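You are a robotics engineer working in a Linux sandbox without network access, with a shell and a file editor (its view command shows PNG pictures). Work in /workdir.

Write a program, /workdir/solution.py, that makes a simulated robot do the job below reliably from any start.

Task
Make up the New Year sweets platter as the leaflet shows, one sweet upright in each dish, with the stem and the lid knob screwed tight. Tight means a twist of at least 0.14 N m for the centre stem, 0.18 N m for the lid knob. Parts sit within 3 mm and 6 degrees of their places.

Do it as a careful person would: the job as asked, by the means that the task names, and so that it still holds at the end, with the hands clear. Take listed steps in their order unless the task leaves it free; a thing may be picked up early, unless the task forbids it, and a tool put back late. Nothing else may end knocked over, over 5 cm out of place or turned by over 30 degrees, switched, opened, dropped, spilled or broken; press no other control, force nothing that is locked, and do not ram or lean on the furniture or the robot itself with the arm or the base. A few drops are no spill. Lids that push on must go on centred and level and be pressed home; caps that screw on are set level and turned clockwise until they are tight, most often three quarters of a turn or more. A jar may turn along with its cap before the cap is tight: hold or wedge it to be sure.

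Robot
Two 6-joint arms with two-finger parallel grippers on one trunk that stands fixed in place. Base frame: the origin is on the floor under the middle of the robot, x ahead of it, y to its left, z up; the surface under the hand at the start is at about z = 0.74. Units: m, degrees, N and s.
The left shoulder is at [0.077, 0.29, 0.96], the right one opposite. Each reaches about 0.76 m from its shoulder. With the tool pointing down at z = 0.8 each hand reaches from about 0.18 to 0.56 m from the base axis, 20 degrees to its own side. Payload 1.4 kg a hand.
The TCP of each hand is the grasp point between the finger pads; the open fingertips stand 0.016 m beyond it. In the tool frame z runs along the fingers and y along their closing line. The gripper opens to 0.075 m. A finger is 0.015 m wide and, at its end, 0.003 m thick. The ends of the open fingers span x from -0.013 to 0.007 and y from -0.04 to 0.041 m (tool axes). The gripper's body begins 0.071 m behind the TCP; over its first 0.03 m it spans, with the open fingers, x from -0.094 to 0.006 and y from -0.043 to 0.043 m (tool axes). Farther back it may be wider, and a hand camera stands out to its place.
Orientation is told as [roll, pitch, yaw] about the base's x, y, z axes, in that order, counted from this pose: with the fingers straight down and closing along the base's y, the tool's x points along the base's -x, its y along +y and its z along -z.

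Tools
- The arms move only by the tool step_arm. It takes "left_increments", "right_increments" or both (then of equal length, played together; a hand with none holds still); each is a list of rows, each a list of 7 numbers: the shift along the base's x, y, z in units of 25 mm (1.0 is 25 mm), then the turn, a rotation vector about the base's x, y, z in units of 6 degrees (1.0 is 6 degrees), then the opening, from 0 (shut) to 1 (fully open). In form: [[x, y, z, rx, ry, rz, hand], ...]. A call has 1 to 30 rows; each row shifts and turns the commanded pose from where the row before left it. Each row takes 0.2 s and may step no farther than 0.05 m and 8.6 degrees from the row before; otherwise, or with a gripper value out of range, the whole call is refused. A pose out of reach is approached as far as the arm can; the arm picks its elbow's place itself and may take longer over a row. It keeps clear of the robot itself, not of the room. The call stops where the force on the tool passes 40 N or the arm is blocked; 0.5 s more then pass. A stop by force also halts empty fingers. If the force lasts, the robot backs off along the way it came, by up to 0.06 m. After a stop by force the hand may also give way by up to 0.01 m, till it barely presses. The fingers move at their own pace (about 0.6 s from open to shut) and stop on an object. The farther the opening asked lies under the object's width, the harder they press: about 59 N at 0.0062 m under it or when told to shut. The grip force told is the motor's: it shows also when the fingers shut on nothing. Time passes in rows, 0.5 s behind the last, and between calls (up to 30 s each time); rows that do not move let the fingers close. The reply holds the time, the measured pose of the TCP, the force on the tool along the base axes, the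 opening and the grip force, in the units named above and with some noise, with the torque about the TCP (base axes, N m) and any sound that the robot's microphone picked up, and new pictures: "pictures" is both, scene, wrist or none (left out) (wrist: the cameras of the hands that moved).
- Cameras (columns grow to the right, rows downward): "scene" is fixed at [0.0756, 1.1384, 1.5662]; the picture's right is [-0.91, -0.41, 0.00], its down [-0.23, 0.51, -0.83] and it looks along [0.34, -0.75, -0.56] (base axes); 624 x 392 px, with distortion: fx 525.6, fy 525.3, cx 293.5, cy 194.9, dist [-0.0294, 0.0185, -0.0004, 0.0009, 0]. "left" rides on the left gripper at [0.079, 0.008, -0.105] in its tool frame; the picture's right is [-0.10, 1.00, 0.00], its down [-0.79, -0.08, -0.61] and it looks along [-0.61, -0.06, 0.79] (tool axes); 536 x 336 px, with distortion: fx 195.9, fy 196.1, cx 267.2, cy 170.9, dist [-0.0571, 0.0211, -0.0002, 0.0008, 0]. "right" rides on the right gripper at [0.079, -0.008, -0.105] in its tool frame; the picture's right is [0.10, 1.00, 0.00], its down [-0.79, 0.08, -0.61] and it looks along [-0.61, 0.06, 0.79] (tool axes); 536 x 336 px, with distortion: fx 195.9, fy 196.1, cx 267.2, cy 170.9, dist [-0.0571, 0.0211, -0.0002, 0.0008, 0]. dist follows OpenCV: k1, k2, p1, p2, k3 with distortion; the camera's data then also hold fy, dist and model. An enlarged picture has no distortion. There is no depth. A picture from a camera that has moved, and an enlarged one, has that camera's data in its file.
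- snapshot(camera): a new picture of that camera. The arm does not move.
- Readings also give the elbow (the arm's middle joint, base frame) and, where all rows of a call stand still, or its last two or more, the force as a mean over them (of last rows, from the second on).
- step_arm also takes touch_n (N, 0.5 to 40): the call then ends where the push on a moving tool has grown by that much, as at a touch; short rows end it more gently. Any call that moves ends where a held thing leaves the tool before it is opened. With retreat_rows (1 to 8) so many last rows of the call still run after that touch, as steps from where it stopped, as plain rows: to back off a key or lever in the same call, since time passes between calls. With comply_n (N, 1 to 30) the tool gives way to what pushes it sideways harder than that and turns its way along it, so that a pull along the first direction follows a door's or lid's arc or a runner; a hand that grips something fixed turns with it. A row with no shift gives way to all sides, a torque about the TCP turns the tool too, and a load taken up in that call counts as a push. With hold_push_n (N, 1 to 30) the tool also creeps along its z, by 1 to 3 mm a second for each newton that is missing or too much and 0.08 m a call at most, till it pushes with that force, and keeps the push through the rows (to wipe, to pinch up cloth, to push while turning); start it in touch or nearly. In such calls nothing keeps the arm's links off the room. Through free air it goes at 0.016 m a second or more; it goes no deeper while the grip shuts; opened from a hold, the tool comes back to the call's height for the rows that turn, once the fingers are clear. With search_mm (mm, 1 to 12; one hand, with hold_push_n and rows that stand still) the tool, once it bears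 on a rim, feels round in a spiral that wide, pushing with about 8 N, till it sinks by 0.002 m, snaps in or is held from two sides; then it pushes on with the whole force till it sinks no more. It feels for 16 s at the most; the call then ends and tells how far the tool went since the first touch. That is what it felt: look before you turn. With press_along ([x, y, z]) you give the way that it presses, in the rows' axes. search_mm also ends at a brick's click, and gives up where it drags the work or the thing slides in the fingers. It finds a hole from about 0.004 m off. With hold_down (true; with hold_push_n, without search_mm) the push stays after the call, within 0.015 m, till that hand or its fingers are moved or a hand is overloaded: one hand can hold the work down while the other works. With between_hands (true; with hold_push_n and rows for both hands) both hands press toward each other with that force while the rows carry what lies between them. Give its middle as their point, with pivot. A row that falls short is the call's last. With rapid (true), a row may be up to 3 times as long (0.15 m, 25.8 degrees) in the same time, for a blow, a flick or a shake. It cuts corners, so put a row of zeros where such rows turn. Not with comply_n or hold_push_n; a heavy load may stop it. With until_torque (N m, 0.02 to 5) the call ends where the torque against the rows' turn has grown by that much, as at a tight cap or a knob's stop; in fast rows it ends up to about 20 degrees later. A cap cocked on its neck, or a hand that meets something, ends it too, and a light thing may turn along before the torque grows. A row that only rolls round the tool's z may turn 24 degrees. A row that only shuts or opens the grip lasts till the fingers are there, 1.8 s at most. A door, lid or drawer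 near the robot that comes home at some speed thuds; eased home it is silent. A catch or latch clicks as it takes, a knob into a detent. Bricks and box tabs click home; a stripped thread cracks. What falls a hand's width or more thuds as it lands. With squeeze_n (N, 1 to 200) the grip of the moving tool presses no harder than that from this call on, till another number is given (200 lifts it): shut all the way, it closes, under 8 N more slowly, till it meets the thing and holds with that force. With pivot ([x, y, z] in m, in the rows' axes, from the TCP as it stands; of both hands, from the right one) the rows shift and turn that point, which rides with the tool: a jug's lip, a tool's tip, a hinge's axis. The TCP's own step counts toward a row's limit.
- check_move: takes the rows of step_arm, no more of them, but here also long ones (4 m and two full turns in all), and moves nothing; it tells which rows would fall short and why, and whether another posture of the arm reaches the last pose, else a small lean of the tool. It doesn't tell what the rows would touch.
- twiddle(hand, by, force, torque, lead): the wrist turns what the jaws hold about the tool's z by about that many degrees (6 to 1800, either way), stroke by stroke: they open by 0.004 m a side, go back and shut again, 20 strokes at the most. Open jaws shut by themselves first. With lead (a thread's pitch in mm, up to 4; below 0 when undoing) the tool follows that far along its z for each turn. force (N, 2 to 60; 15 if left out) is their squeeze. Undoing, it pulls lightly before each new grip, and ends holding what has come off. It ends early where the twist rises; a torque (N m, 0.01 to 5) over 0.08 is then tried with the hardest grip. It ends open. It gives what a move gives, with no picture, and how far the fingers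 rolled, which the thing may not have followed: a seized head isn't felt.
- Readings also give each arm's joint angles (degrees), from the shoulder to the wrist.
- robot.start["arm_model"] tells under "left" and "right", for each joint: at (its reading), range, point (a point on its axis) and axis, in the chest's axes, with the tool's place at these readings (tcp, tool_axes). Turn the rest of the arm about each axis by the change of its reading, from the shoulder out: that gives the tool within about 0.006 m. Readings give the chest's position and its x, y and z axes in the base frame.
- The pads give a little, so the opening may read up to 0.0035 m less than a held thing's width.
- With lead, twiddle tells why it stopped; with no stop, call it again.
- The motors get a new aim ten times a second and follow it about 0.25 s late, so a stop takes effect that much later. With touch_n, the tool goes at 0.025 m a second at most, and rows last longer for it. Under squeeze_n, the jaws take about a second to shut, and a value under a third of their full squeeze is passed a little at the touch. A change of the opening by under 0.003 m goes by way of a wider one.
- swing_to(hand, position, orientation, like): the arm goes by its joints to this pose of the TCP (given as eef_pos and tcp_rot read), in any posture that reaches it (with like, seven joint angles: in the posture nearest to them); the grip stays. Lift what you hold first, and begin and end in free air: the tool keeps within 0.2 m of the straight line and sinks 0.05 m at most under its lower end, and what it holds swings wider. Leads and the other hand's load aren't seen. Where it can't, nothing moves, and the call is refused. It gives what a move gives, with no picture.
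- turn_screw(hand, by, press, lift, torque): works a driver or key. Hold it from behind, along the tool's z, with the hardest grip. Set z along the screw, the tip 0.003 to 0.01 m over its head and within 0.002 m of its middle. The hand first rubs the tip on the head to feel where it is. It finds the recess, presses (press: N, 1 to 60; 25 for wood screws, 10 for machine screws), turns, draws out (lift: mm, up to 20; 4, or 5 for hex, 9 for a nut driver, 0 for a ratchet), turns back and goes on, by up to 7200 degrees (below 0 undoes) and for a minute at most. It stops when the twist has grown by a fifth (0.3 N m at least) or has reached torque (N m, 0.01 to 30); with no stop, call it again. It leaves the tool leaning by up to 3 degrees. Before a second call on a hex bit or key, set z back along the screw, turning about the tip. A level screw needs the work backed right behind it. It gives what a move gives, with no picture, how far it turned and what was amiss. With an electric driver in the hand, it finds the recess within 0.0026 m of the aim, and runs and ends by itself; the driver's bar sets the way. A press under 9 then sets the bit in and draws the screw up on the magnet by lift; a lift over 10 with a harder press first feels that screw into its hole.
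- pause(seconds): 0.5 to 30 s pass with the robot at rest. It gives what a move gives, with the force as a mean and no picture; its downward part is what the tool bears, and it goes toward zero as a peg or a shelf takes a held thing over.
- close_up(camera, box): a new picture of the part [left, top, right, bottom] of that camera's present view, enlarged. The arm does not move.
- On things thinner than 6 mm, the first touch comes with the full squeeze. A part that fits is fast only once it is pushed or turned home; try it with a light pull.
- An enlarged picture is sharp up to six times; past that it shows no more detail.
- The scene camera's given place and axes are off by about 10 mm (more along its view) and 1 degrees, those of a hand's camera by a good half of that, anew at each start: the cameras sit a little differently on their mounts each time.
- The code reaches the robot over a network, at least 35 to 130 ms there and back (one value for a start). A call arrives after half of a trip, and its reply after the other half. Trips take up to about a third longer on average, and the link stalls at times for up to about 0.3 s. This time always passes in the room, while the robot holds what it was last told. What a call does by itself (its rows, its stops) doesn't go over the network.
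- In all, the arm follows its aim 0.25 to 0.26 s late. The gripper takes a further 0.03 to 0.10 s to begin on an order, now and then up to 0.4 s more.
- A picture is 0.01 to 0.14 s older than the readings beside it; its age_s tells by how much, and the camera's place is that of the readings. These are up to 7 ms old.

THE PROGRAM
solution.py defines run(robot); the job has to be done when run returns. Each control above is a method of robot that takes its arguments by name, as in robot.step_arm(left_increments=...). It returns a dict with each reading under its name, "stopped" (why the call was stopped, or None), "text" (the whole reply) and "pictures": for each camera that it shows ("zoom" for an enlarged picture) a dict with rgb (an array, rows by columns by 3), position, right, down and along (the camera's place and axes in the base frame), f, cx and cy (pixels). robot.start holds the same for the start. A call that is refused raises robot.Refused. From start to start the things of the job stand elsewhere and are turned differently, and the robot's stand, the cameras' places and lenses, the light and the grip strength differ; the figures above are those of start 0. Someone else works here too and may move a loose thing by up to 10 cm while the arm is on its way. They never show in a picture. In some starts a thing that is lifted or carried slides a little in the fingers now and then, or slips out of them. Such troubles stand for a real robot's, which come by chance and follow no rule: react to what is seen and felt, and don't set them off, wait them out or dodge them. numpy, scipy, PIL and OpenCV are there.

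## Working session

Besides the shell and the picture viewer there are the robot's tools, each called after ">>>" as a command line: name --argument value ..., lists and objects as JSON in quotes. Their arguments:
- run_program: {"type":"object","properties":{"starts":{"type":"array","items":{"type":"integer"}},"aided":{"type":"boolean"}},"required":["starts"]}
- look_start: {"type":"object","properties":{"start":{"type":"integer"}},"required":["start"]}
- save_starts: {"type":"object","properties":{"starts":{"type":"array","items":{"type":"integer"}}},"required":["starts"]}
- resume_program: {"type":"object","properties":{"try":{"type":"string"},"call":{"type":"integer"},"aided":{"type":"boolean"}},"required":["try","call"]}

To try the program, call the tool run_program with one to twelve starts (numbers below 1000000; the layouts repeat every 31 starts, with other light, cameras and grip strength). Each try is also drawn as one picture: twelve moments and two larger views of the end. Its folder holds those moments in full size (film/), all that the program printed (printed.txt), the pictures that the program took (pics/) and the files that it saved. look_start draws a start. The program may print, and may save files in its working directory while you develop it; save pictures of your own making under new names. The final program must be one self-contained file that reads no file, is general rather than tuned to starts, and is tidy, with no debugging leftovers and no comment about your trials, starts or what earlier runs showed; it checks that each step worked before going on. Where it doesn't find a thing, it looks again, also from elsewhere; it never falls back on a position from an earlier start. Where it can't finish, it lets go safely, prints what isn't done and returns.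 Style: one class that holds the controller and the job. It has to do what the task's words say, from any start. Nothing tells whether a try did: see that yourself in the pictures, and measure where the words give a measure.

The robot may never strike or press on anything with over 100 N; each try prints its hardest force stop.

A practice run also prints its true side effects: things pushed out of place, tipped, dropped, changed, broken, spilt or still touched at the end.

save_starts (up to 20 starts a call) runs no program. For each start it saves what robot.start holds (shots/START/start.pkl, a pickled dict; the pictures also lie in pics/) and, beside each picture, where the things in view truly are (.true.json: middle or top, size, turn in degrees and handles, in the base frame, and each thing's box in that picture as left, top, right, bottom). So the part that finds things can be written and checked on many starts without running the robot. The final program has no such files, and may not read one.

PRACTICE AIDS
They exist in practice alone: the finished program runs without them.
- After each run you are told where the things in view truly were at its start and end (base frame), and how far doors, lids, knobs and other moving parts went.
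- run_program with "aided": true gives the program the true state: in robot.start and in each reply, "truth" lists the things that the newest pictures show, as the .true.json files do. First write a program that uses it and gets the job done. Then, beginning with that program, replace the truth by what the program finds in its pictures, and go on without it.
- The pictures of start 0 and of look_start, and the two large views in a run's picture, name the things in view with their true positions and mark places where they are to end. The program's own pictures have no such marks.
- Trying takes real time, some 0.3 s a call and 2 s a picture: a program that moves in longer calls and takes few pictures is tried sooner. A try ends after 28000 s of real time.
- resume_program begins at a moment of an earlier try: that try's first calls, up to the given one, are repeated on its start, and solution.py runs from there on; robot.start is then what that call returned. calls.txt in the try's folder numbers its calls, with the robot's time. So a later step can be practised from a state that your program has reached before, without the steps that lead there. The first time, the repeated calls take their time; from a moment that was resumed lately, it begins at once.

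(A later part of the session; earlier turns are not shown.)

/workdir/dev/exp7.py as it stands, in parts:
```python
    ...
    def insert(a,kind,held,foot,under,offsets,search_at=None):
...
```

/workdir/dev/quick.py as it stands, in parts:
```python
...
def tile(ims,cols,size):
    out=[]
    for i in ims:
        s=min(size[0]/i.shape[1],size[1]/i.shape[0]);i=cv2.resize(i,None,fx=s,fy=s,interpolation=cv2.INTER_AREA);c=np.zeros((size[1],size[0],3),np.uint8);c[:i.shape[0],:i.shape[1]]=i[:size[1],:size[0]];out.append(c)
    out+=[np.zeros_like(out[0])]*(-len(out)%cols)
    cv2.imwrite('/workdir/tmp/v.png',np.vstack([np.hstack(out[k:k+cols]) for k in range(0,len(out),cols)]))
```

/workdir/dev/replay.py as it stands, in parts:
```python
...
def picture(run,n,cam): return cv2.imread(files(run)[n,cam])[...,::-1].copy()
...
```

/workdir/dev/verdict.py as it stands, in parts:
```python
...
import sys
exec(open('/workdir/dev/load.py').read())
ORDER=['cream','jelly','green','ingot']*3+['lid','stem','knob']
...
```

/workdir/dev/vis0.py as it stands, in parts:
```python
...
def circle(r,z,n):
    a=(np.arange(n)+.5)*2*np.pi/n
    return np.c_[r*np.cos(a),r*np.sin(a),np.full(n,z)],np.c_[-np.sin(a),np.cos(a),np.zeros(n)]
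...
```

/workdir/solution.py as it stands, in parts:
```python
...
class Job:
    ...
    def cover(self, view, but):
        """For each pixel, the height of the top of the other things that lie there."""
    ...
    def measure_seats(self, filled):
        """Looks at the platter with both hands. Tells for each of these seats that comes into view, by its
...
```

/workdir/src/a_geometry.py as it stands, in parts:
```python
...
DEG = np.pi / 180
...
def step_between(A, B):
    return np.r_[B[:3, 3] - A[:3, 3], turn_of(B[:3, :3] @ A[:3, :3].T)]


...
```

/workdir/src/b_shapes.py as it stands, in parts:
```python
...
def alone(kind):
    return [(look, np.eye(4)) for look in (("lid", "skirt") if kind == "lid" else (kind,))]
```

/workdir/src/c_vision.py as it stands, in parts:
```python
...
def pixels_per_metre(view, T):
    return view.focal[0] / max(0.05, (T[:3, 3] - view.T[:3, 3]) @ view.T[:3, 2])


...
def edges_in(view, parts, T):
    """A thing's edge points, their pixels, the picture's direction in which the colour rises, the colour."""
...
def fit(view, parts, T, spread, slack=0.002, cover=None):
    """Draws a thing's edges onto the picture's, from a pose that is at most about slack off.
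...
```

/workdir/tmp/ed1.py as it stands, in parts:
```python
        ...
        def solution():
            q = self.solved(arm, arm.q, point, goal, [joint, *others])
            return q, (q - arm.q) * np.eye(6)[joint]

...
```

```bash
cd /workdir && grep -E "REVIEW" runs/029_start245/out.txt | tail -13 | sed 's/  */ /g' | cut -c1-200; echo; sed -n '/1720.7 .*PRINT/,/REVIEW took/p' runs/029_start245/out.txt | sed 's/  */ /g' | cut -c1-190 | head -60
```

```text
1003 1843.0 REVIEW took 30 s
1003 1843.0 REVIEW cream n=4 pooled [-1.3 0.1 -0. 0. -0.1 0.7] true [0.5 0.8] z 0.0 yaw 1.0 tilt 0 each [[-1.8, 0.7], [-2.6, 0.1], [-2.9, -0.1], [-1.5, -0.0]]
1003 1843.0 REVIEW jelly n=4 pooled [-0.1 0. 0.4 -0. -0.1 -0.1] true [2. 0.7] z 0.0 yaw 0.0 tilt 0 each [[-0.0, -0.0], [0.3, -0.1], [0.4, 0.2], [-0.2, 0.0]]
1003 1843.0 REVIEW green n=3 pooled [-1.2 0.6 -0. 0.3 -0.2 -0.6] true [-0.2 0.8] z 0.0 yaw 0.0 tilt 0 each [[-1.3, 0.6], [-0.7, 1.0], [-1.1, 1.0]]
1003 1843.0 REVIEW ingot n=4 pooled [ 0.7 -1.3 -0. 0. -0.2 1.6] true [ 1.1 -1. ] z 0.0 yaw 3.0 tilt 0 each [[1.0, -1.3], [0.5, -1.4], [-0.2, -1.5], [0.3, -1.5]]
1003 1843.0 REVIEW cream n=4 pooled [-1.1 0.2 0.3 0.2 -0.2 -0.8] true [ 0.3 -0. ] z 0.0 yaw 0.0 tilt 0 each [[-1.0, 1.2], [-1.2, 0.0], [-1.5, -0.2], [-1.1, -0.5]]
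1003 1843.0 REVIEW jelly n=4 pooled [-0.2 0.1 0.5 0. -0. 0.2] true [1.1 0.3] z 0.0 yaw 0.0 tilt 0 each [[-0.3, -0.2], [0.1, 0.3], [-0.3, 0.5], [-0.0, -0.0]]
1003 1843.0 REVIEW green n=4 pooled [-1.1 -0.5 0. 0.1 -0.2 -0.7] true [ 0.5 -0.8] z 0.0 yaw 0.0 tilt 0 each [[-1.1, 0.1], [-0.9, -1.1], [-0.6, 0.0], [-1.1, -0.8]]
1003 1843.0 REVIEW ingot n=4 pooled [-0.5 -0.6 0.6 -0. -0.1 -0.3] true [ 1. -0.7] z 0.0 yaw 0.0 tilt 0 each [[-0.7, -0.7], [-0.5, -0.9], [-0.2, -0.1], [-0.7, -0.3]]
1003 1843.0 REVIEW cream n=4 pooled [-0.8 1.5 0.3 -0.1 -0.2 0.2] true [1.2 1.2] z 0.0 yaw 0.0 tilt 0 each [[-0.8, 3.2], [-0.8, 1.6], [-1.1, 1.6], [-0.7, 0.8]]
1003 1843.0 REVIEW jelly n=4 pooled [ 0.6 0.5 0.3 -0. -0. -0.1] true [ 2.9 -0. ] z 0.0 yaw 0.0 tilt 0 each [[0.8, 0.3], [0.4, 0.4], [0.5, 0.5], [0.6, 0.6]]
1003 1843.0 REVIEW green n=3 pooled [-1.7 -0.3 -0. 0. -0.1 1.2] true [0.7 0. ] z 0.0 yaw 2.0 tilt 0 each [[-1.9, 0.2], [-1.2, -0.5], [-1.4, -0.4]]
1003 1843.0 REVIEW ingot n=4 pooled [ 0.8 0.6 0.5 -0.1 -0.2 -1.3] true [2.9 1.7] z 0.0 yaw -1.0 tilt 0 each [[1.0, 0.1], [0.8, 0.4], [0.5, 0.6], [1.0, 0.7]]

 929 1720.7 PRINT Trying again: a chocolate ingot turned out not to be in place.
 929 1720.7 recover 
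 932 1725.9 plunge -> miss [-0.1 0.2 -0.5] at z 139.5 F [0.4, 1.4, -0.6] M [0.04, -0.02, -0.03] w 0.0750
 932 1725.9 == advance ingot
 932 1725.9 carry left ingot#12 [459.8 69.5 10.0 y-28] to [457.6 73.9 10.0 y-28] seat strain 1.54 tilt 10 lean 0>0 at [-4. 0.]
 936 1737.5 look_after -> ingot [460.3 71.1 10.3 y-29] err mm [-11.7 1.1] z 0.3 yaw -0.9 tilt est 0.1 true 0
 938 1743.2 plunge -> miss [-0.3 -0.1 -1. ] at z 29.1 F [-3.6, 1.1, 1.0] M [0.03, 0.04, 0.03] w 0.0434
 938 1743.2 descend -> miss [-0.3 -0.1 -1. ]
 940 1746.0 pick -> F [-0.9, 0.4, 0.9] M [-0.02, -0.04, -0.01] w 0.0303
 941 1748.6 plunge -> miss [-1.4 -0.3 -1.2] at z 64.9 F [1.2, -1.3, -2.7] M [-0.05, -0.05, 0.05] w 0.0303
 944 1751.0 look_after -> platter [424.0 10.4 0.0 y1] err mm [-10. -0.6] z 0.0 yaw 0.4 tilt est 0.0 true 0
 945 1751.0 check_hold change [ 0.4 0.1 -0. 0.5 -0.4 -1.6] err mm [-12.3 -0.3] z 1.3 yaw -2.2 tilt est 1.3 true 1
 947 1753.0 look_after -> platter [424.4 11.0 0.0 y1] err mm [-9.6 0. ] z 0.0 yaw 0.5 tilt est 0.0 true 0
 948 1753.0 check_hold change [ 0.2 0.1 0.1 0.3 -0.2 -0.6] err mm [-12.2 0.9] z 1.0 yaw -2.3 tilt est 1.4 true 1
 950 1758.1 plunge -> miss [ 0.9 -0.5 2.1] at z 10.1 F [-4.7, 2.2, 2.1] M [0.01, -0.01, 0.0] w 0.0303
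 951 1759.5 plunge -> miss [ 0.8 -0.6 1. ] at z 15.6 F [3.5, -2.1, -2.0] M [-0.02, -0.07, -0.02] w 0.0303
 953 1762.7 trim 3 1.5 -> 0.2 2 calls
 954 1765.1 land aimed [ 0.2 -0.5 -0.1] sank -0.4 of 1.2 end [ 1.1 -0.7 0.4] q6 5 F [-2.5, 1.1, 0.8] M [-0.02, 0.0, 0.01] w 0.0303
 957 1771.0 plunge -> miss [-0.8 -0.6 -0.3] at z 90.9 F [1.9, -1.1, -2.2] M [-0.01, -0.05, -0.02] w 0.0414
 958 1771.0 look_after -> ingot [459.3 72.4 10.4 y-27] err mm [-11.9 -0.5] z 0.4 yaw -1.2 tilt est 1.0 true 0
 958 1771.0 PRINT Trying again: the chocolate ingot doesn't sit in its place.
 958 1771.0 recover 
 961 1777.2 plunge -> miss [ 0.4 -0.6 1.6] at z 141.6 F [3.1, -2.2, -1.3] M [-0.01, -0.01, -0.02] w 0.0534
 961 1777.2 == advance ingot
 961 1777.2 carry left ingot#12 [459.3 72.4 10.4 y-27] to [457.9 73.8 10.0 y-29] seat strain 1.65 tilt 20 lean 1>0 at [-6. 0.]
 964 1780.4 look_after -> ingot [458.5 72.9 10.1 y-28] err mm [-12.5 -0.1] z 0.1 yaw -1.8 tilt est 0.1 true 0
 966 1786.1 plunge -> miss [ 0.4 -0. 0.9] at z 31.5 F [-2.6, 2.3, 0.9] M [0.06, 0.02, -0.02] w 0.0440
 966 1786.1 descend -> miss [ 0.4 -0. 0.9]
 968 1788.9 pick -> F [-1.4, 0.8, 0.2] M [0.02, 0.01, -0.03] w 0.0306
 969 1791.5 plunge -> miss [ 0.7 -0.3 0.1] at z 67.9 F [2.3, -1.2, -2.3] M [-0.04, -0.03, -0.01] w 0.0306
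 972 1793.9 look_after -> platter [424.2 11.2 0.0 y1] err mm [-9.8 0.2] z 0.0 yaw 0.4 tilt est 0.0 true 0
 973 1793.9 check_hold change [ 1. -0.4 0.3 -0.1 -0.6 0.3] err mm [-11.5 0.6] z 1.1 yaw -1.6 tilt est 2.6 true 1
 975 1795.9 look_after -> platter [424.1 11.1 0.0 y1] err mm [-9.9 0.1] z 0.0 yaw 0.4 tilt est 0.0 true 0
 976 1795.9 check_hold change [-0.2 0.2 0.1 0.3 0. -0.8] err mm [-11.5 0.5] z 0.7 yaw -2.2 tilt est 1.3 true 0
 978 1801.1 plunge -> miss [ 1.7 -0.4 2.6] at z 10.6 F [-3.1, 1.7, 1.7] M [0.03, 0.06, 0.04] w 0.0306
 979 1802.7 plunge -> miss [-2.4 -0.4 -1.1] at z 14.0 F [1.7, -1.0, -1.7] M [-0.03, -0.02, 0.02] w 0.0306
 980 1804.3 trim 3 3.6 -> 0.5 1 calls
 981 1806.7 land aimed [-0.4 -0.4 0.2] sank -0.1 of 1.2 end [ 0.1 -0.4 0.1] q6 4 F [-4.6, 2.5, 2.3] M [-0.06, -0.03, 0.0] w 0.0306
 984 1812.7 plunge -> miss [ 0.5 -0.6 1.2] at z 94.3 F [2.9, -0.9, -0.5] M [-0.05, -0.04, -0.01] w 0.0417
 985 1812.7 look_after -> ingot [458.1 73.0 10.2 y-27] err mm [-12. 0.] z 0.2 yaw -1.4 tilt est 0.6 true 0
 985 1812.7 check_seat -> ingot [-0. -1.1 0. ]
 985 1812.7 == advance ingot
1003 1843.0 REVIEW took 30 s
```

```bash
cd /workdir && sed -n '215,330p' runs/029_start245/out.txt | grep -v REVIEW | sed 's/  */ /g' | cut -c1-170 | grep -vE "trim|plunge"
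```

```text
 368 691.5 check_hold change [-0.7 -0.4 -0.4 -1.2 1. -4.3] err mm [-11.1 -0.5] z 1.0 yaw 1.6 tilt est 1.3 true 1
 371 695.4 look_after -> platter [424.6 9.9 0.0 y2] err mm [-9.4 -1.1] z 0.0 yaw 0.9 tilt est 0.0 true 0
 372 695.4 check_hold change [ 0. 0.8 -0.8 0.5 0.1 -0.2] err mm [-11.3 0. ] z 3.3 yaw 1.5 tilt est 1.7 true 3
 377 705.2 land aimed [ 0.4 0.4 -0.2] sank 4.4 of 6.0 end [-1. 0.7 -4.4] q6 -46 F [-1.3, 0.0, 1.5] M [-0.05, 0.01, -0.02] w 0.0027
 385 718.4 land aimed [-0.3 -0.5 0.2] sank -0.4 of 2.5 end [-0.2 0.6 0.4] q6 -46 F [-1.8, -2.4, 2.3] M [-0.01, 0.01, -0.01] w 0.0027
 389 724.4 look_after -> green [356.8 7.5 6.4 y-179] err mm [-11.3 -1.5] z 0.4 yaw -0.2 tilt est 0.6 true 0
 389 724.4 check_seat -> green [-1.3 -0.6 0. ]
 389 724.4 == advance green
 389 724.4 carry left green#6 [696.5 361.9 0.0 y13] to [465.0 205.0 0.0 y-40] spot strain 2.32 tilt 50 lean 0>0 at [-8. 29.]
 393 740.0 look_after -> green [699.8 363.8 0.0 y13] err mm [-10.2 0.8] z 0.0 yaw -0.3 tilt est 0.0 true 0
 395 745.8 descend -> miss [ 0.4 -0.1 -0.5]
 397 749.1 pick -> F [-2.8, -0.1, -0.2] M [0.01, -0.07, 0.0] w 0.0021
 401 757.9 check_hold change [-0.7 0.6 -1. 0.3 -0.2 0.6] err mm [-9.5 0.8] z 0.5 yaw 0.9 tilt est 0.6 true 1
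 406 769.0 == advance green
 406 769.0 carry right green#6 [465.0 205.0 0.0 y-40] to [459.7 -46.2 6.0 y-58] seat strain 1.27 tilt 38 lean 0>0 at [ 36. -31.]
 410 794.1 look_after -> green [463.0 202.5 0.0 y-40] err mm [-13. -2.5] z 0.0 yaw 0.5 tilt est 0.0 true 0
 413 801.8 descend -> miss [1.8 0.6 1.1]
 415 804.9 pick -> F [-2.1, -1.8, 0.1] M [0.04, -0.07, -0.04] w 0.0032
 419 813.9 look_after -> platter [426.4 10.6 0.0 y2] err mm [-7.6 -0.4] z 0.0 yaw 0.5 tilt est 0.0 true 0
 420 813.9 check_hold change [ 0.5 0.1 2.1 0.1 -0.6 0.3] err mm [-9.3 -0.6] z 1.8 yaw -1.6 tilt est 1.3 true 1
 422 815.9 look_after -> platter [425.8 10.2 0.0 y2] err mm [-8.2 -0.8] z 0.0 yaw 0.7 tilt est 0.0 true 0
 423 815.9 check_hold change [-0.1 -0.1 -0. -0.1 0. -0. ] err mm [-9.1 -0.6] z 1.2 yaw -1.5 tilt est 0.8 true 0
 427 824.2 land aimed [-0.3 0.5 0.1] sank 3.7 of 6.0 end [-1.8 0.5 -3.7] q6 8 F [-1.9, -1.0, 2.7] M [-0.05, 0.06, 0.01] w 0.0035
 435 837.4 land aimed [-2.5 0.3 1.1] sank -4.3 of 2.5 end [-0.8 0.2 4.3] q6 8 F [-3.6, -1.3, 4.9] M [-0.04, 0.1, 0.04] w 0.0035
 437 840.2 look_after -> platter [425.8 10.9 0.0 y2] err mm [-8.2 -0.1] z 0.0 yaw 0.7 tilt est 0.0 true 0
 438 840.2 check_hold change [0. 0.1 0. 0.1 0. 0.2] err mm [-10.3 -0.5] z 1.0 yaw -1.4 tilt est 0.9 true 1
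 445 853.3 land aimed [ 0.8 -0.4 -0.3] sank 2.1 of 6.0 end [ 0.2 -0.4 -2.1] q6 8 F [-1.8, -1.2, 3.4] M [0.04, -0.07, -0.05] w 0.0035
 447 855.9 look_after -> platter [425.1 11.0 0.0 y2] err mm [-8.9 -0. ] z 0.0 yaw 0.9 tilt est 0.0 true 0
 448 855.9 check_hold change [0.1 0.2 0. 0.2 0.1 0.4] err mm [-10.6 0.4] z 1.8 yaw -1.0 tilt est 1.4 true 1
 455 869.1 land aimed [-0.1 0.1 0.1] sank 0.0 of 6.0 end [ 0.9 0.1 -0. ] q6 8 F [-2.4, -2.3, 4.5] M [0.04, -0.06, 0.03] w 0.0034
 457 871.7 look_after -> platter [425.8 10.6 0.0 y2] err mm [-8.2 -0.4] z 0.0 yaw 0.7 tilt est 0.0 true 0
 458 871.7 check_hold change [ 0. -0.1 0. -0.1 -0.1 -0.3] err mm [-9.6 -0.7] z 1.7 yaw -1.2 tilt est 0.9 true 1
 467 888.1 land aimed [ 0.2 0.4 -0.1] sank 3.3 of 6.0 end [-0.1 0.4 -3.3] q6 8 F [-2.2, -0.3, 1.6] M [-0.03, 0.06, 0.02] w 0.0034
 475 901.3 land aimed [-2.4 0.1 1.1] sank -4.1 of 2.5 end [-0.8 0.1 4.1] q6 8 F [-2.3, -0.6, 5.0] M [-0.06, 0.1, -0.03] w 0.0030
 477 904.2 look_after -> platter [425.4 10.7 0.0 y2] err mm [-8.6 -0.3] z 0.0 yaw 0.7 tilt est 0.0 true 0
 478 904.2 check_hold change [-0. 0. -0. -0. 0. 0.2] err mm [-10.2 -0.2] z 0.5 yaw -1.1 tilt est 1.0 true 1
 482 912.5 land aimed [ 0.2 -0.2 -0.1] sank 3.0 of 6.0 end [-0.5 -0.2 -3. ] q6 8 F [-1.2, -0.3, 2.2] M [-0.01, 0.08, 0.0] w 0.0030
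 484 915.3 look_after -> platter [425.2 10.9 0.0 y2] err mm [-8.8 -0.1] z 0.0 yaw 0.8 tilt est 0.0 true 0
 485 915.3 check_hold change [ 0.1 -0.1 0. -0. -0.1 -0.3] err mm [-9.9 0.2] z 1.5 yaw -1.1 tilt est 1.2 true 1
 496 934.8 land aimed [-1.1 -0.3 0.5] sank -1.4 of 6.0 end [-0.9 -0.3 1.4] q6 8 F [-3.1, -1.7, 4.7] M [-0.03, 0.14, 0.01] w 0.0030
 498 937.2 look_after -> platter [425.1 11.0 0.0 y2] err mm [-8.9 0. ] z 0.0 yaw 0.8 tilt est 0.0 true 0
 499 937.2 check_hold change [ 0.1 0.4 -0. 0.3 0.1 0.9] err mm [-9.8 0.1] z 2.0 yaw 0.2 tilt est 1.9 true 1
 503 942.4 look_after -> platter [425.6 9.8 0.0 y2] err mm [-8.4 -1.2] z 0.0 yaw 0.8 tilt est 0.0 true 0
 504 942.4 check_hold change [-0.1 -0.2 -0. -0.2 -0.1 -0.4] err mm [-9.1 -0.9] z 0.7 yaw -0.7 tilt est 1.1 true 1
 507 946.0 look_after -> platter [425.9 10.5 0.0 y2] err mm [-8.1 -0.5] z 0.0 yaw 0.6 tilt est 0.0 true 0
 508 946.0 check_hold change [0. 0. 0. 0. 0. 0.] err mm [-9.6 -0.1] z 1.8 yaw -0.4 tilt est 1.3 true 1
 516 960.9 land aimed [-0.1 0.1 0.1] sank 0.1 of 6.0 end [ 0.9 0.1 -0.1] q6 8 F [-1.6, -1.9, 3.3] M [0.02, -0.03, 0.01] w 0.0032
 518 963.5 look_after -> platter [425.8 10.6 0.0 y2] err mm [-8.2 -0.4] z 0.0 yaw 0.7 tilt est 0.0 true 0
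 519 963.5 check_hold change [-0.1 -0.2 0. -0.2 -0. -0.5] err mm [-9.4 -0.9] z 1.9 yaw -1.4 tilt est 1.6 true 1
 531 984.8 land aimed [-0.5 0.2 0.2] sank 2.7 of 6.0 end [-1.2 1.5 -2.7] q6 8 F [-0.5, -0.5, 1.9] M [-0.02, 0.11, -0.01] w 0.0032
 532 987.6 PRINT Trying again: the green dish doesn't go in.
 532 987.6 recover 
 535 993.7 check_hold change [-0.2 -0.2 0. -0.2 -0.1 -0.4] err mm [-12.5 -2.2] z 1.6 yaw -1.6 tilt est 0.4 true 1
 540 1004.5 == advance green
```

```bash
cd /workdir && cat dev/replay.py; sed -n 1,175p src/c_vision.py | sed -n '55,175p'; for d in runs/026_*; do echo $d $(tail -1 $d/calls.txt | cut -c1-40); done
```

```text
"""replay(run) re-runs a try's own solution.py on its log; returns records of every measure() call (cached in the run folder)."""
import sys,os,pickle,glob,io,contextlib,copy
import numpy as np,cv2
from types import SimpleNamespace
import functools
@functools.lru_cache(None)
def files(run):
    L=pickle.load(open(f'/workdir/runs/{run}/log.pkl','rb'))['log'];ns=[(n+1,c) for n,l in enumerate(L) for c in l[2].get('pictures') or {}]
    fs=sorted((f for f in glob.glob(f'/workdir/runs/{run}/pics/*.png') if '/000_' not in f),key=lambda f:int(os.path.basename(f).split('_')[0]))
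    assert len(ns)==len(fs),(len(ns),len(fs));return dict(zip(ns,fs))
def picture(run,n,cam): return cv2.imread(files(run)[n,cam])[...,::-1].copy()
class Done(BaseException): pass
def replay(run,again=False):
    cache=f'/workdir/runs/{run}/replay.pkl'
    if os.path.exists(cache) and not again: return pickle.load(open(cache,'rb'))
    D=pickle.load(open(f'/workdir/runs/{run}/log.pkl','rb'))
    class R:
        class Refused(Exception): pass
        start=D['start'];n=0
        def __getattr__(s,name):
            def call(**k):
                if s.n>=len(D['log']): raise Done()
                nm,_,r=D['log'][s.n];s.n+=1;assert nm==name,(s.n,nm,name)
                return dict(r,pictures={c:dict(p,rgb=picture(run,s.n,c)) for c,p in (r.get('pictures') or {}).items()})
            return call
    G={'__name__':'sol'};exec(compile(open(f'/workdir/runs/{run}/solution.py').read(),'sol','exec'),G);r=R();J=G['Job'];rec=[];views={}
    look=J.look
    def look_(j,arm,*a,**k):
        v=look(j,arm,*a,**k);v.n=r.n;v.cam='zoom' if a or k else arm.side;v.width=arm.width;views[v.n]=v;v.holding=arm.thing and arm.thing.kind;v.held=arm.held;return v
    J.look=look_;meas=J.measure
    def meas_(j,view,thing,T,spread,reach,*a,**k):
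        f=meas(j,view,thing,T,spread,reach,*a,**k)
        rec.append(SimpleNamespace(n=view.n,at=r.n,kind=thing.kind,number=thing.number,guess=T,spread=spread,T=f and f.T,match=f and f.match,shown=f and f.shown,C=view.T,tool=view.tool,parts=j.parts(thing),held=thing is view.arm.thing,caller=sys._getframe(1).f_code.co_name,
            others=[(t.kind,t.T) for t in j.resting(thing)],platter=j.platter.T));return f
    J.measure=meas_;cwd=os.getcwd();os.makedirs('/tmp/replay%d'%os.getpid(),exist_ok=True);os.chdir('/tmp/replay%d'%os.getpid())
    try:
        with contextlib.redirect_stdout(io.StringIO()): G['run'](r)
    except Done: pass
    except Exception as e: print('replay ended by',repr(e))
    os.chdir(cwd)
    out=SimpleNamespace(run=run,rec=rec,views={n:SimpleNamespace(n=n,run=run,cam=v.cam,side=v.arm.side,T=v.T,tool=v.tool,bent=v.bent,width=v.width,focal=v.focal,centre=v.centre,dist=v.dist,holding=v.holding,held=v.held,truth=D['log'][n-1][2].get('truth')) for n,v in views.items()})
    pickle.dump(out,open(cache,'wb'));return out
if __name__=='__main__':
    for run in sys.argv[1:]: print(run,len(replay(run,True).rec))
    free = np.pad(np.ones(np.subtract(view.image.shape[:2], 4), np.float32), 2)
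    half = max(0.05, width / 2 + 0.035)
    for piece in finger_lumps(width) + [np.array([*product((-0.094, 0.008), (-half, half), (-0.09, -0.058))])]:
        paint(view, free, apply(tool, piece), 0, 0.009 * view.focal[0])
    return free


def exposure(view, kind, T):
    """The share of a thing that lies in the picture and beside the hand."""
    return sample(view.free, project(view, apply(T, body_points(kind)))[None]).mean()


def edges_in(view, parts, T):
    """A thing's edge points, their pixels, the picture's direction in which the colour rises, the colour."""
    rows = edges(parts, apply(inverse(T), view.T[:3, 3]))
    points = apply(T, rows[:, :3])
    pixels = project(view, points)
    along, rise = (project(view, points + 1e-4 * rows[:, k:k + 3] @ T[:3, :3].T) - pixels for k in (3, 6))
    normals = unit(along[:, ::-1] * [1, -1] + 1e-12)
    return points, pixels, normals * np.sign((normals * rise).sum(1))[:, None], rows[:, 9:12]


def search(view, parts, guesses, reach, grain=0.0012):
    """The guess whose edges lie best on the picture's when slid by up to reach, and its score (0 to 1)."""
    density = pixels_per_metre(view, guesses[0])
    scale = min(1.0, 1 / (grain * density))
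    span = int(reach * density * scale) + 1
    small = cv2.resize(view.image, None, fx=scale, fy=scale, interpolation=cv2.INTER_AREA)
    small = cv2.GaussianBlur(small, (0, 0), 0.8)
    gain = cv2.resize(view.free, small.shape[1::-1]) / (cv2.GaussianBlur(small.mean(2), (0, 0), 2) + 20)
    slopes, best = {}, (-1, guesses[0])
    for T in guesses:
        _, pixels, normals, colours = edges_in(view, parts, T)
        total = np.zeros((2 * span + 1,) * 2, np.float32)
        corners = np.int32(np.round((pixels + 0.5) * scale - 0.5)) + span
        for (u, v), (nx, ny), colour in zip(corners, np.float32(normals), map(tuple, colours)):
            if colour not in slopes:
                slopes[colour] = [np.pad(g * gain / 0.04, 2 * span) for g in np.gradient(small @ np.float32(colour))]
            if 0 <= v < small.shape[0] + 2 * span and 0 <= u < small.shape[1] + 2 * span:
                gy, gx = (g[v:v + 2 * span + 1, u:u + 2 * span + 1] for g in slopes[colour])
                total += np.clip(gx * nx + gy * ny - 0.5 * np.abs(gx * ny - gy * nx), 0, 1)
        v, u = np.unravel_index(total.argmax(), total.shape)
        if total[v, u] / len(pixels) > best[0]:
            middle = T[:3, 3] + 0.02 * UP
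            shifted = on_level(view, project(view, middle) + np.array([u - span, v - span]) / scale, middle[2])[0]
            best = total[v, u] / len(pixels), pose(T[:3, 3] + shifted - middle, T[:3, :3])
    return best[1], best[0]


def fit(view, parts, T, spread, slack=0.002, cover=None):
    """Draws a thing's edges onto the picture's, from a pose that is at most about slack off.
    spread holds the six standard deviations by which the pose may leave T.
    cover tells for each pixel the height of the top of whatever else lies there."""
    density, start, prior = pixels_per_metre(view, T), T, np.diag(1 / np.square(spread))
    finest = max(1.0, 0.0003 * density)
    for window in np.r_[np.geomspace(max(2.0, slack * density), finest, 5), finest]:
        points, pixels, normals, colours = edges_in(view, parts, T)
        pitch = max(0.5, window / 6)
        offsets = np.arange(-int(2.5 * window / pitch) - 2, int(2.5 * window / pitch) + 3) * pitch
        lines = pixels[:, None] + normals[:, None] * offsets[:, None]
        along = normals[:, None, ::-1] * [1, -1]
        profiles = sum(sample(view.image, lines + k * 2 * pitch * along) for k in (-1, 0, 1)) / 3
        rise = np.gradient(np.einsum("nsk,nk->ns", profiles, colours), pitch, axis=1)
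        rise /= (profiles.mean((1, 2)) + 20)[:, None]
        free = sample(view.free, lines) > 0.99
        shown = free[:, len(offsets) // 2] & (cover is None or sample(cover, pixels[None])[0] < points[:, 2] + 0.004)
        before, here, after = rise[:, :-2], rise[:, 1:-1], rise[:, 2:]
        peaks = np.maximum(here, 0) * (here >= before) * (here >= after) * free[:, 1:-1] * shown[:, None]
        curvature = np.minimum(2 * (before + after) - 4 * here, -1e-9)
        places = offsets[1:-1] + pitch * np.clip((before - after) / curvature, -0.5, 0.5)
        J = np.stack([((project(view, apply(moved(T, 1e-5 * e) @ inverse(T), points)) - pixels) * normals).sum(1) / 1e-5
                      for e in np.eye(6)], 1)
        step, each = np.zeros(6), np.arange(len(points))
        for _ in range(4):
            pick = (peaks * np.exp(-0.5 * ((places - (J @ step)[:, None]) / window) ** 2)).argmax(1)
            found, strength = places[each, pick], peaks[each, pick]
            for _ in range(2):
                misfit = (found - J @ step) / (0.4 * window)
                weights = np.minimum(1, strength / 0.04) ** 2 / (1 + misfit ** 2) / (0.5 * window) ** 2
                information = J.T @ (J * weights[:, None])
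                step = np.linalg.solve(information + prior, J.T @ (weights * found) - prior @ step_between(start, T))
        T = moved(T, step)
    agree = (np.abs(found - J @ step) < 1.2 * finest) & (strength > 0.02)
    return SimpleNamespace(T=T, information=information, shown=shown.mean(), match=agree.sum() / max(12, shown.sum()))


def tints(view):
    """Masks of the picture's colours, judged against the table's wood."""
    levels = np.log(cv2.GaussianBlur(view.image, (0, 0), 0.8) + 8)
    red, yellow = levels[..., 0] - levels[..., 1], levels[..., 1] - levels[..., 2]
    wood = (np.abs(red - 0.1) < 0.17) & (np.abs(yellow - 0.28) < 0.17) & (levels[..., 1] > 4.3)
    if wood.any():
        red, yellow = red - np.median(red[wood]), yellow - np.median(yellow[wood])
    return dict(red=(red > 0.45) & (yellow < 0), green=red < -0.35, pale=(yellow < -0.055) & (np.abs(red + 0.1) < 0.1),
                gold=(yellow > 0.25) | ((yellow > 0.1) & (red > 0.12)))


def share_of(view, tint, points):
    return sample(np.float32(tints(view)[tint]), project(view, points)[None]).mean()


def patches(view, kind):
    """The places where the picture has a patch of this kind's colour and size, the clearest first."""
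    (tint, radius, height), pitch = KINDS[kind].patch, 0.004
    x, y = np.mgrid[0.1:0.9:pitch, -0.8:0.85:pitch]
    points = np.stack([x, y, np.full(x.shape, TABLE + height)], -1)
    pixels = project(view, points)
    seen = sample(view.free, pixels) * (np.linalg.norm(points - view.T[:3, 3], axis=-1) < 0.6)
    tinted = sample(np.float32(tints(view)[tint]), pixels) * seen
    inner, outer = (cv2.GaussianBlur(tinted, (0, 0), k * radius / pitch)
                    / np.maximum(cv2.GaussianBlur(seen, (0, 0), k * radius / pitch), 0.5) for k in (0.5, 1.2))
    excess = inner - outer
    peaks = (excess > 0.12) & (excess >= cv2.dilate(excess, np.ones((int(radius / pitch) * 2 + 1,) * 2)))
    return points[peaks][np.argsort(-excess[peaks])][:12] - height * UP


def turns_to_try(kind):
    folds = KINDS[kind].folds
    return [0.0] if folds == 24 else (np.arange(24 // folds) - 12 // folds) * 15 * DEG


runs/026_start144 1315 2375.3 s step_arm
runs/026_start20 1104 2062.2 s step_arm
runs/026_start21 911 1778.6 s step_arm
runs/026_start22 867 1653.1 s step_arm
runs/026_start23 1027 1893.0 s step_arm
runs/026_start24 1015 1981.7 s step_arm
runs/026_start25 1180 2253.3 s step_arm
runs/026_start26 2244 3534.4 s step_arm
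runs/026_start27 881 1664.6 s step_arm
runs/026_start28 920 1768.5 s step_arm
runs/026_start29 1299 2314.7 s step_arm
runs/026_start30 870 1655.6 s step_arm
```

```bash
cd /workdir && cat > tmp/r1.py <<'EOF'
import sys,pickle,io,contextlib,copy
sys.path.insert(0,'/workdir/dev')
from replay import *
def review_views(run,which=-1):
    D=pickle.load(open(f'/workdir/runs/{run}/log.pkl','rb'))
    ns=[int(l.split()[0]) for l in open(f'/workdir/runs/{run}/out.txt') if 'REVIEW took' in l]
    n0=max(n for n in D['states'] if n<ns[which])
    class R:
        class Refused(Exception): pass
        start=D['start'];n=n0
        def __getattr__(s,name):
            def call(**k):
                nm,_,r=D['log'][s.n];s.n+=1;assert nm==name,(s.n,nm,name)
                return dict(r,pictures={c:dict(p,rgb=picture(run,s.n,c)) for c,p in (r.get('pictures') or {}).items()})
            return call
    G={'__name__':'sol'};exec(compile(open(f'/workdir/runs/{run}/solution.py').read(),'sol','exec'),G)
    G['DEV'].spy=G['Spy'](R());G['DEV'].out=io.StringIO();G['DEV'].spy.last=D['log'][n0-1][2] if 'time' in D['log'][n0-1][2] else D['start']
    j=G['restored'](D['states'][n0]);views=[];J=G['Job'];rf=J.refresh
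    def rf_(j,v,*a):
        r=rf(j,v,*a);views.append(SimpleNamespace(image=v.image,free=v.free,T=v.T.copy(),P=j.platter.T.copy(),side=v.arm.side,focal=v.focal,centre=v.centre,dist=v.dist,size=v.size,cover=j.cover(v,j.platter)));return r
    J.refresh=rf_
    filled=[s for s in j.seats if s.thing and s.kind in ('cream','green','jelly','ingot')]
    j.measure_seats(filled)
    return dict(views=views[1::2],things=[(t.kind,t.seated) for t in j.things if t.done],truth=G['DEV'].spy.truth)
if __name__=='__main__':
    for s in sys.argv[1:]:
        out=[review_views(f'029_start{s}',w) for w in (0,-1)]
        pickle.dump(out,open(f'/workdir/tmp/rv{s}.pkl','wb'))
EOF
(time python3 tmp/r1.py 245 243 & python3 tmp/r1.py 242 250; wait) 2>&1 | tail; cat dev/load.py; sed -n 1,54p src/c_vision.py
```

```text
real	0m14.699s
user	0m14.042s
sys	0m0.306s
import os,sys,glob,json,pickle,time
sys.path.insert(0,'/workdir/dev')
for f in sorted(glob.glob('/workdir/src/[a-e]_*.py')):
    exec(compile(open(f).read(),f,'exec'),globals())
np.set_printoptions(linewidth=200,suppress=True,precision=4)
# ---------------------------------------------------------------- measuring in pictures


def camera_pose(picture):
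    U, _, V = np.linalg.svd(np.c_[picture["right"], picture["down"], picture["along"]])
    return pose(picture["position"], U @ V)


def lens_of(picture):
    return dict(focal=np.array([picture["f"], picture.get("fy", picture["f"])]),
                centre=np.array([picture["cx"], picture["cy"]]), size=np.array(picture["rgb"].shape[1::-1]),
                dist=np.array(picture.get("dist", np.zeros(5)), float))


def project(view, points):
    p = (np.asarray(points) - view.T[:3, 3]) @ view.T[:3, :3]
    x, y = p[..., 0] / np.maximum(p[..., 2], 1e-3), p[..., 1] / np.maximum(p[..., 2], 1e-3)
    k1, k2, p1, p2, k3 = view.dist
    r2 = np.minimum(x * x + y * y, 4.0)
    gain = 1 + r2 * (k1 + r2 * (k2 + r2 * k3))
    bent = x * gain + 2 * p1 * x * y + p2 * (r2 + 2 * x * x), y * gain + p1 * (r2 + 2 * y * y) + 2 * p2 * x * y
    return np.stack(bent, -1) * view.focal + view.centre


def rays(view, pixels):
    K = np.array([[view.focal[0], 0, view.centre[0]], [0, view.focal[1], view.centre[1]], [0, 0, 1]])
    xy = cv2.undistortPoints(np.reshape(pixels, (-1, 1, 2)).astype(float), K, view.dist)[:, 0]
    return np.c_[xy, np.ones(len(xy))] @ view.T[:3, :3].T


def on_level(view, pixels, z):
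    """Where the rays through these pixels meet the level z."""
    r = rays(view, pixels)
    return view.T[:3, 3] + r * ((z - view.T[2, 3]) / np.minimum(r[:, 2], -1e-3))[:, None]


def pixels_per_metre(view, T):
    return view.focal[0] / max(0.05, (T[:3, 3] - view.T[:3, 3]) @ view.T[:3, 2])


def sample(image, pixels):
    pixels = np.float32(pixels)
    return cv2.remap(image, pixels[..., 0], pixels[..., 1], cv2.INTER_LINEAR)


def paint(view, image, points, value, margin):
    """Fills the outline that these points have in the picture, widened by margin (pixels)."""
    hull = cv2.convexHull(np.int32(np.clip(project(view, points), -3000, 3000)))
    cv2.fillConvexPoly(image, hull, value)
    cv2.polylines(image, [hull], True, value, 2 * int(margin) + 1)


def beside_hand(view, tool, width):
    """1 where the picture shows something else than its own hand."""
```

```bash
cd /workdir && cat > tmp/r2.py <<'EOF'
exec(open('/workdir/dev/load.py').read())
R=pickle.load(open('tmp/rv245.pkl','rb'))[0];ims=[]
for v in R['views']:
    parts=alone('platter');f=fit(v,parts,v.P,[.006]*3+[.02,.02,.05],.003,v.cover)
    im=np.uint8(np.clip(v.image,0,255))[...,::-1].copy();p,px,n,c=edges_in(v,parts,f.T)
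    for q in px: cv2.circle(im,tuple(np.int32(q*16)),16,(255,255,0),-1,cv2.LINE_AA,4)
    print(im.shape,f.match,(step_between(v.P,f.T)/np.repeat([1e-3,DEG],3)).round(1),pixels_per_metre(v,f.T)/1000);ims.append(cv2.resize(im,(800,int(800*im.shape[0]/im.shape[1]))))
H=max(i.shape[0] for i in ims);ims=[np.pad(i,((0,H-i.shape[0]),(0,0),(0,0))) for i in ims]
cv2.imwrite('tmp/v.png',np.vstack([np.hstack(ims[:2]),np.hstack(ims[2:])]))
EOF
python3 tmp/r2.py
```

```text
(332, 536, 3) 0.8131868131868132 [-1.   0.   0.1 -0.1  0.3 -3.3] 1.432304801086794
(332, 536, 3) 0.8952380952380953 [-1.5 -0.3 -0.1 -0.  -0.2 -0.2] 1.4207419815871023
(332, 536, 3) 0.9479166666666666 [-1.5 -0.2  0.1  0.   0.1  1. ] 1.4444059921575296
(332, 536, 3) 0.9066666666666666 [-1.1 -0.7  0.  -0.1 -0.3  0.9] 1.3998337187259995
```

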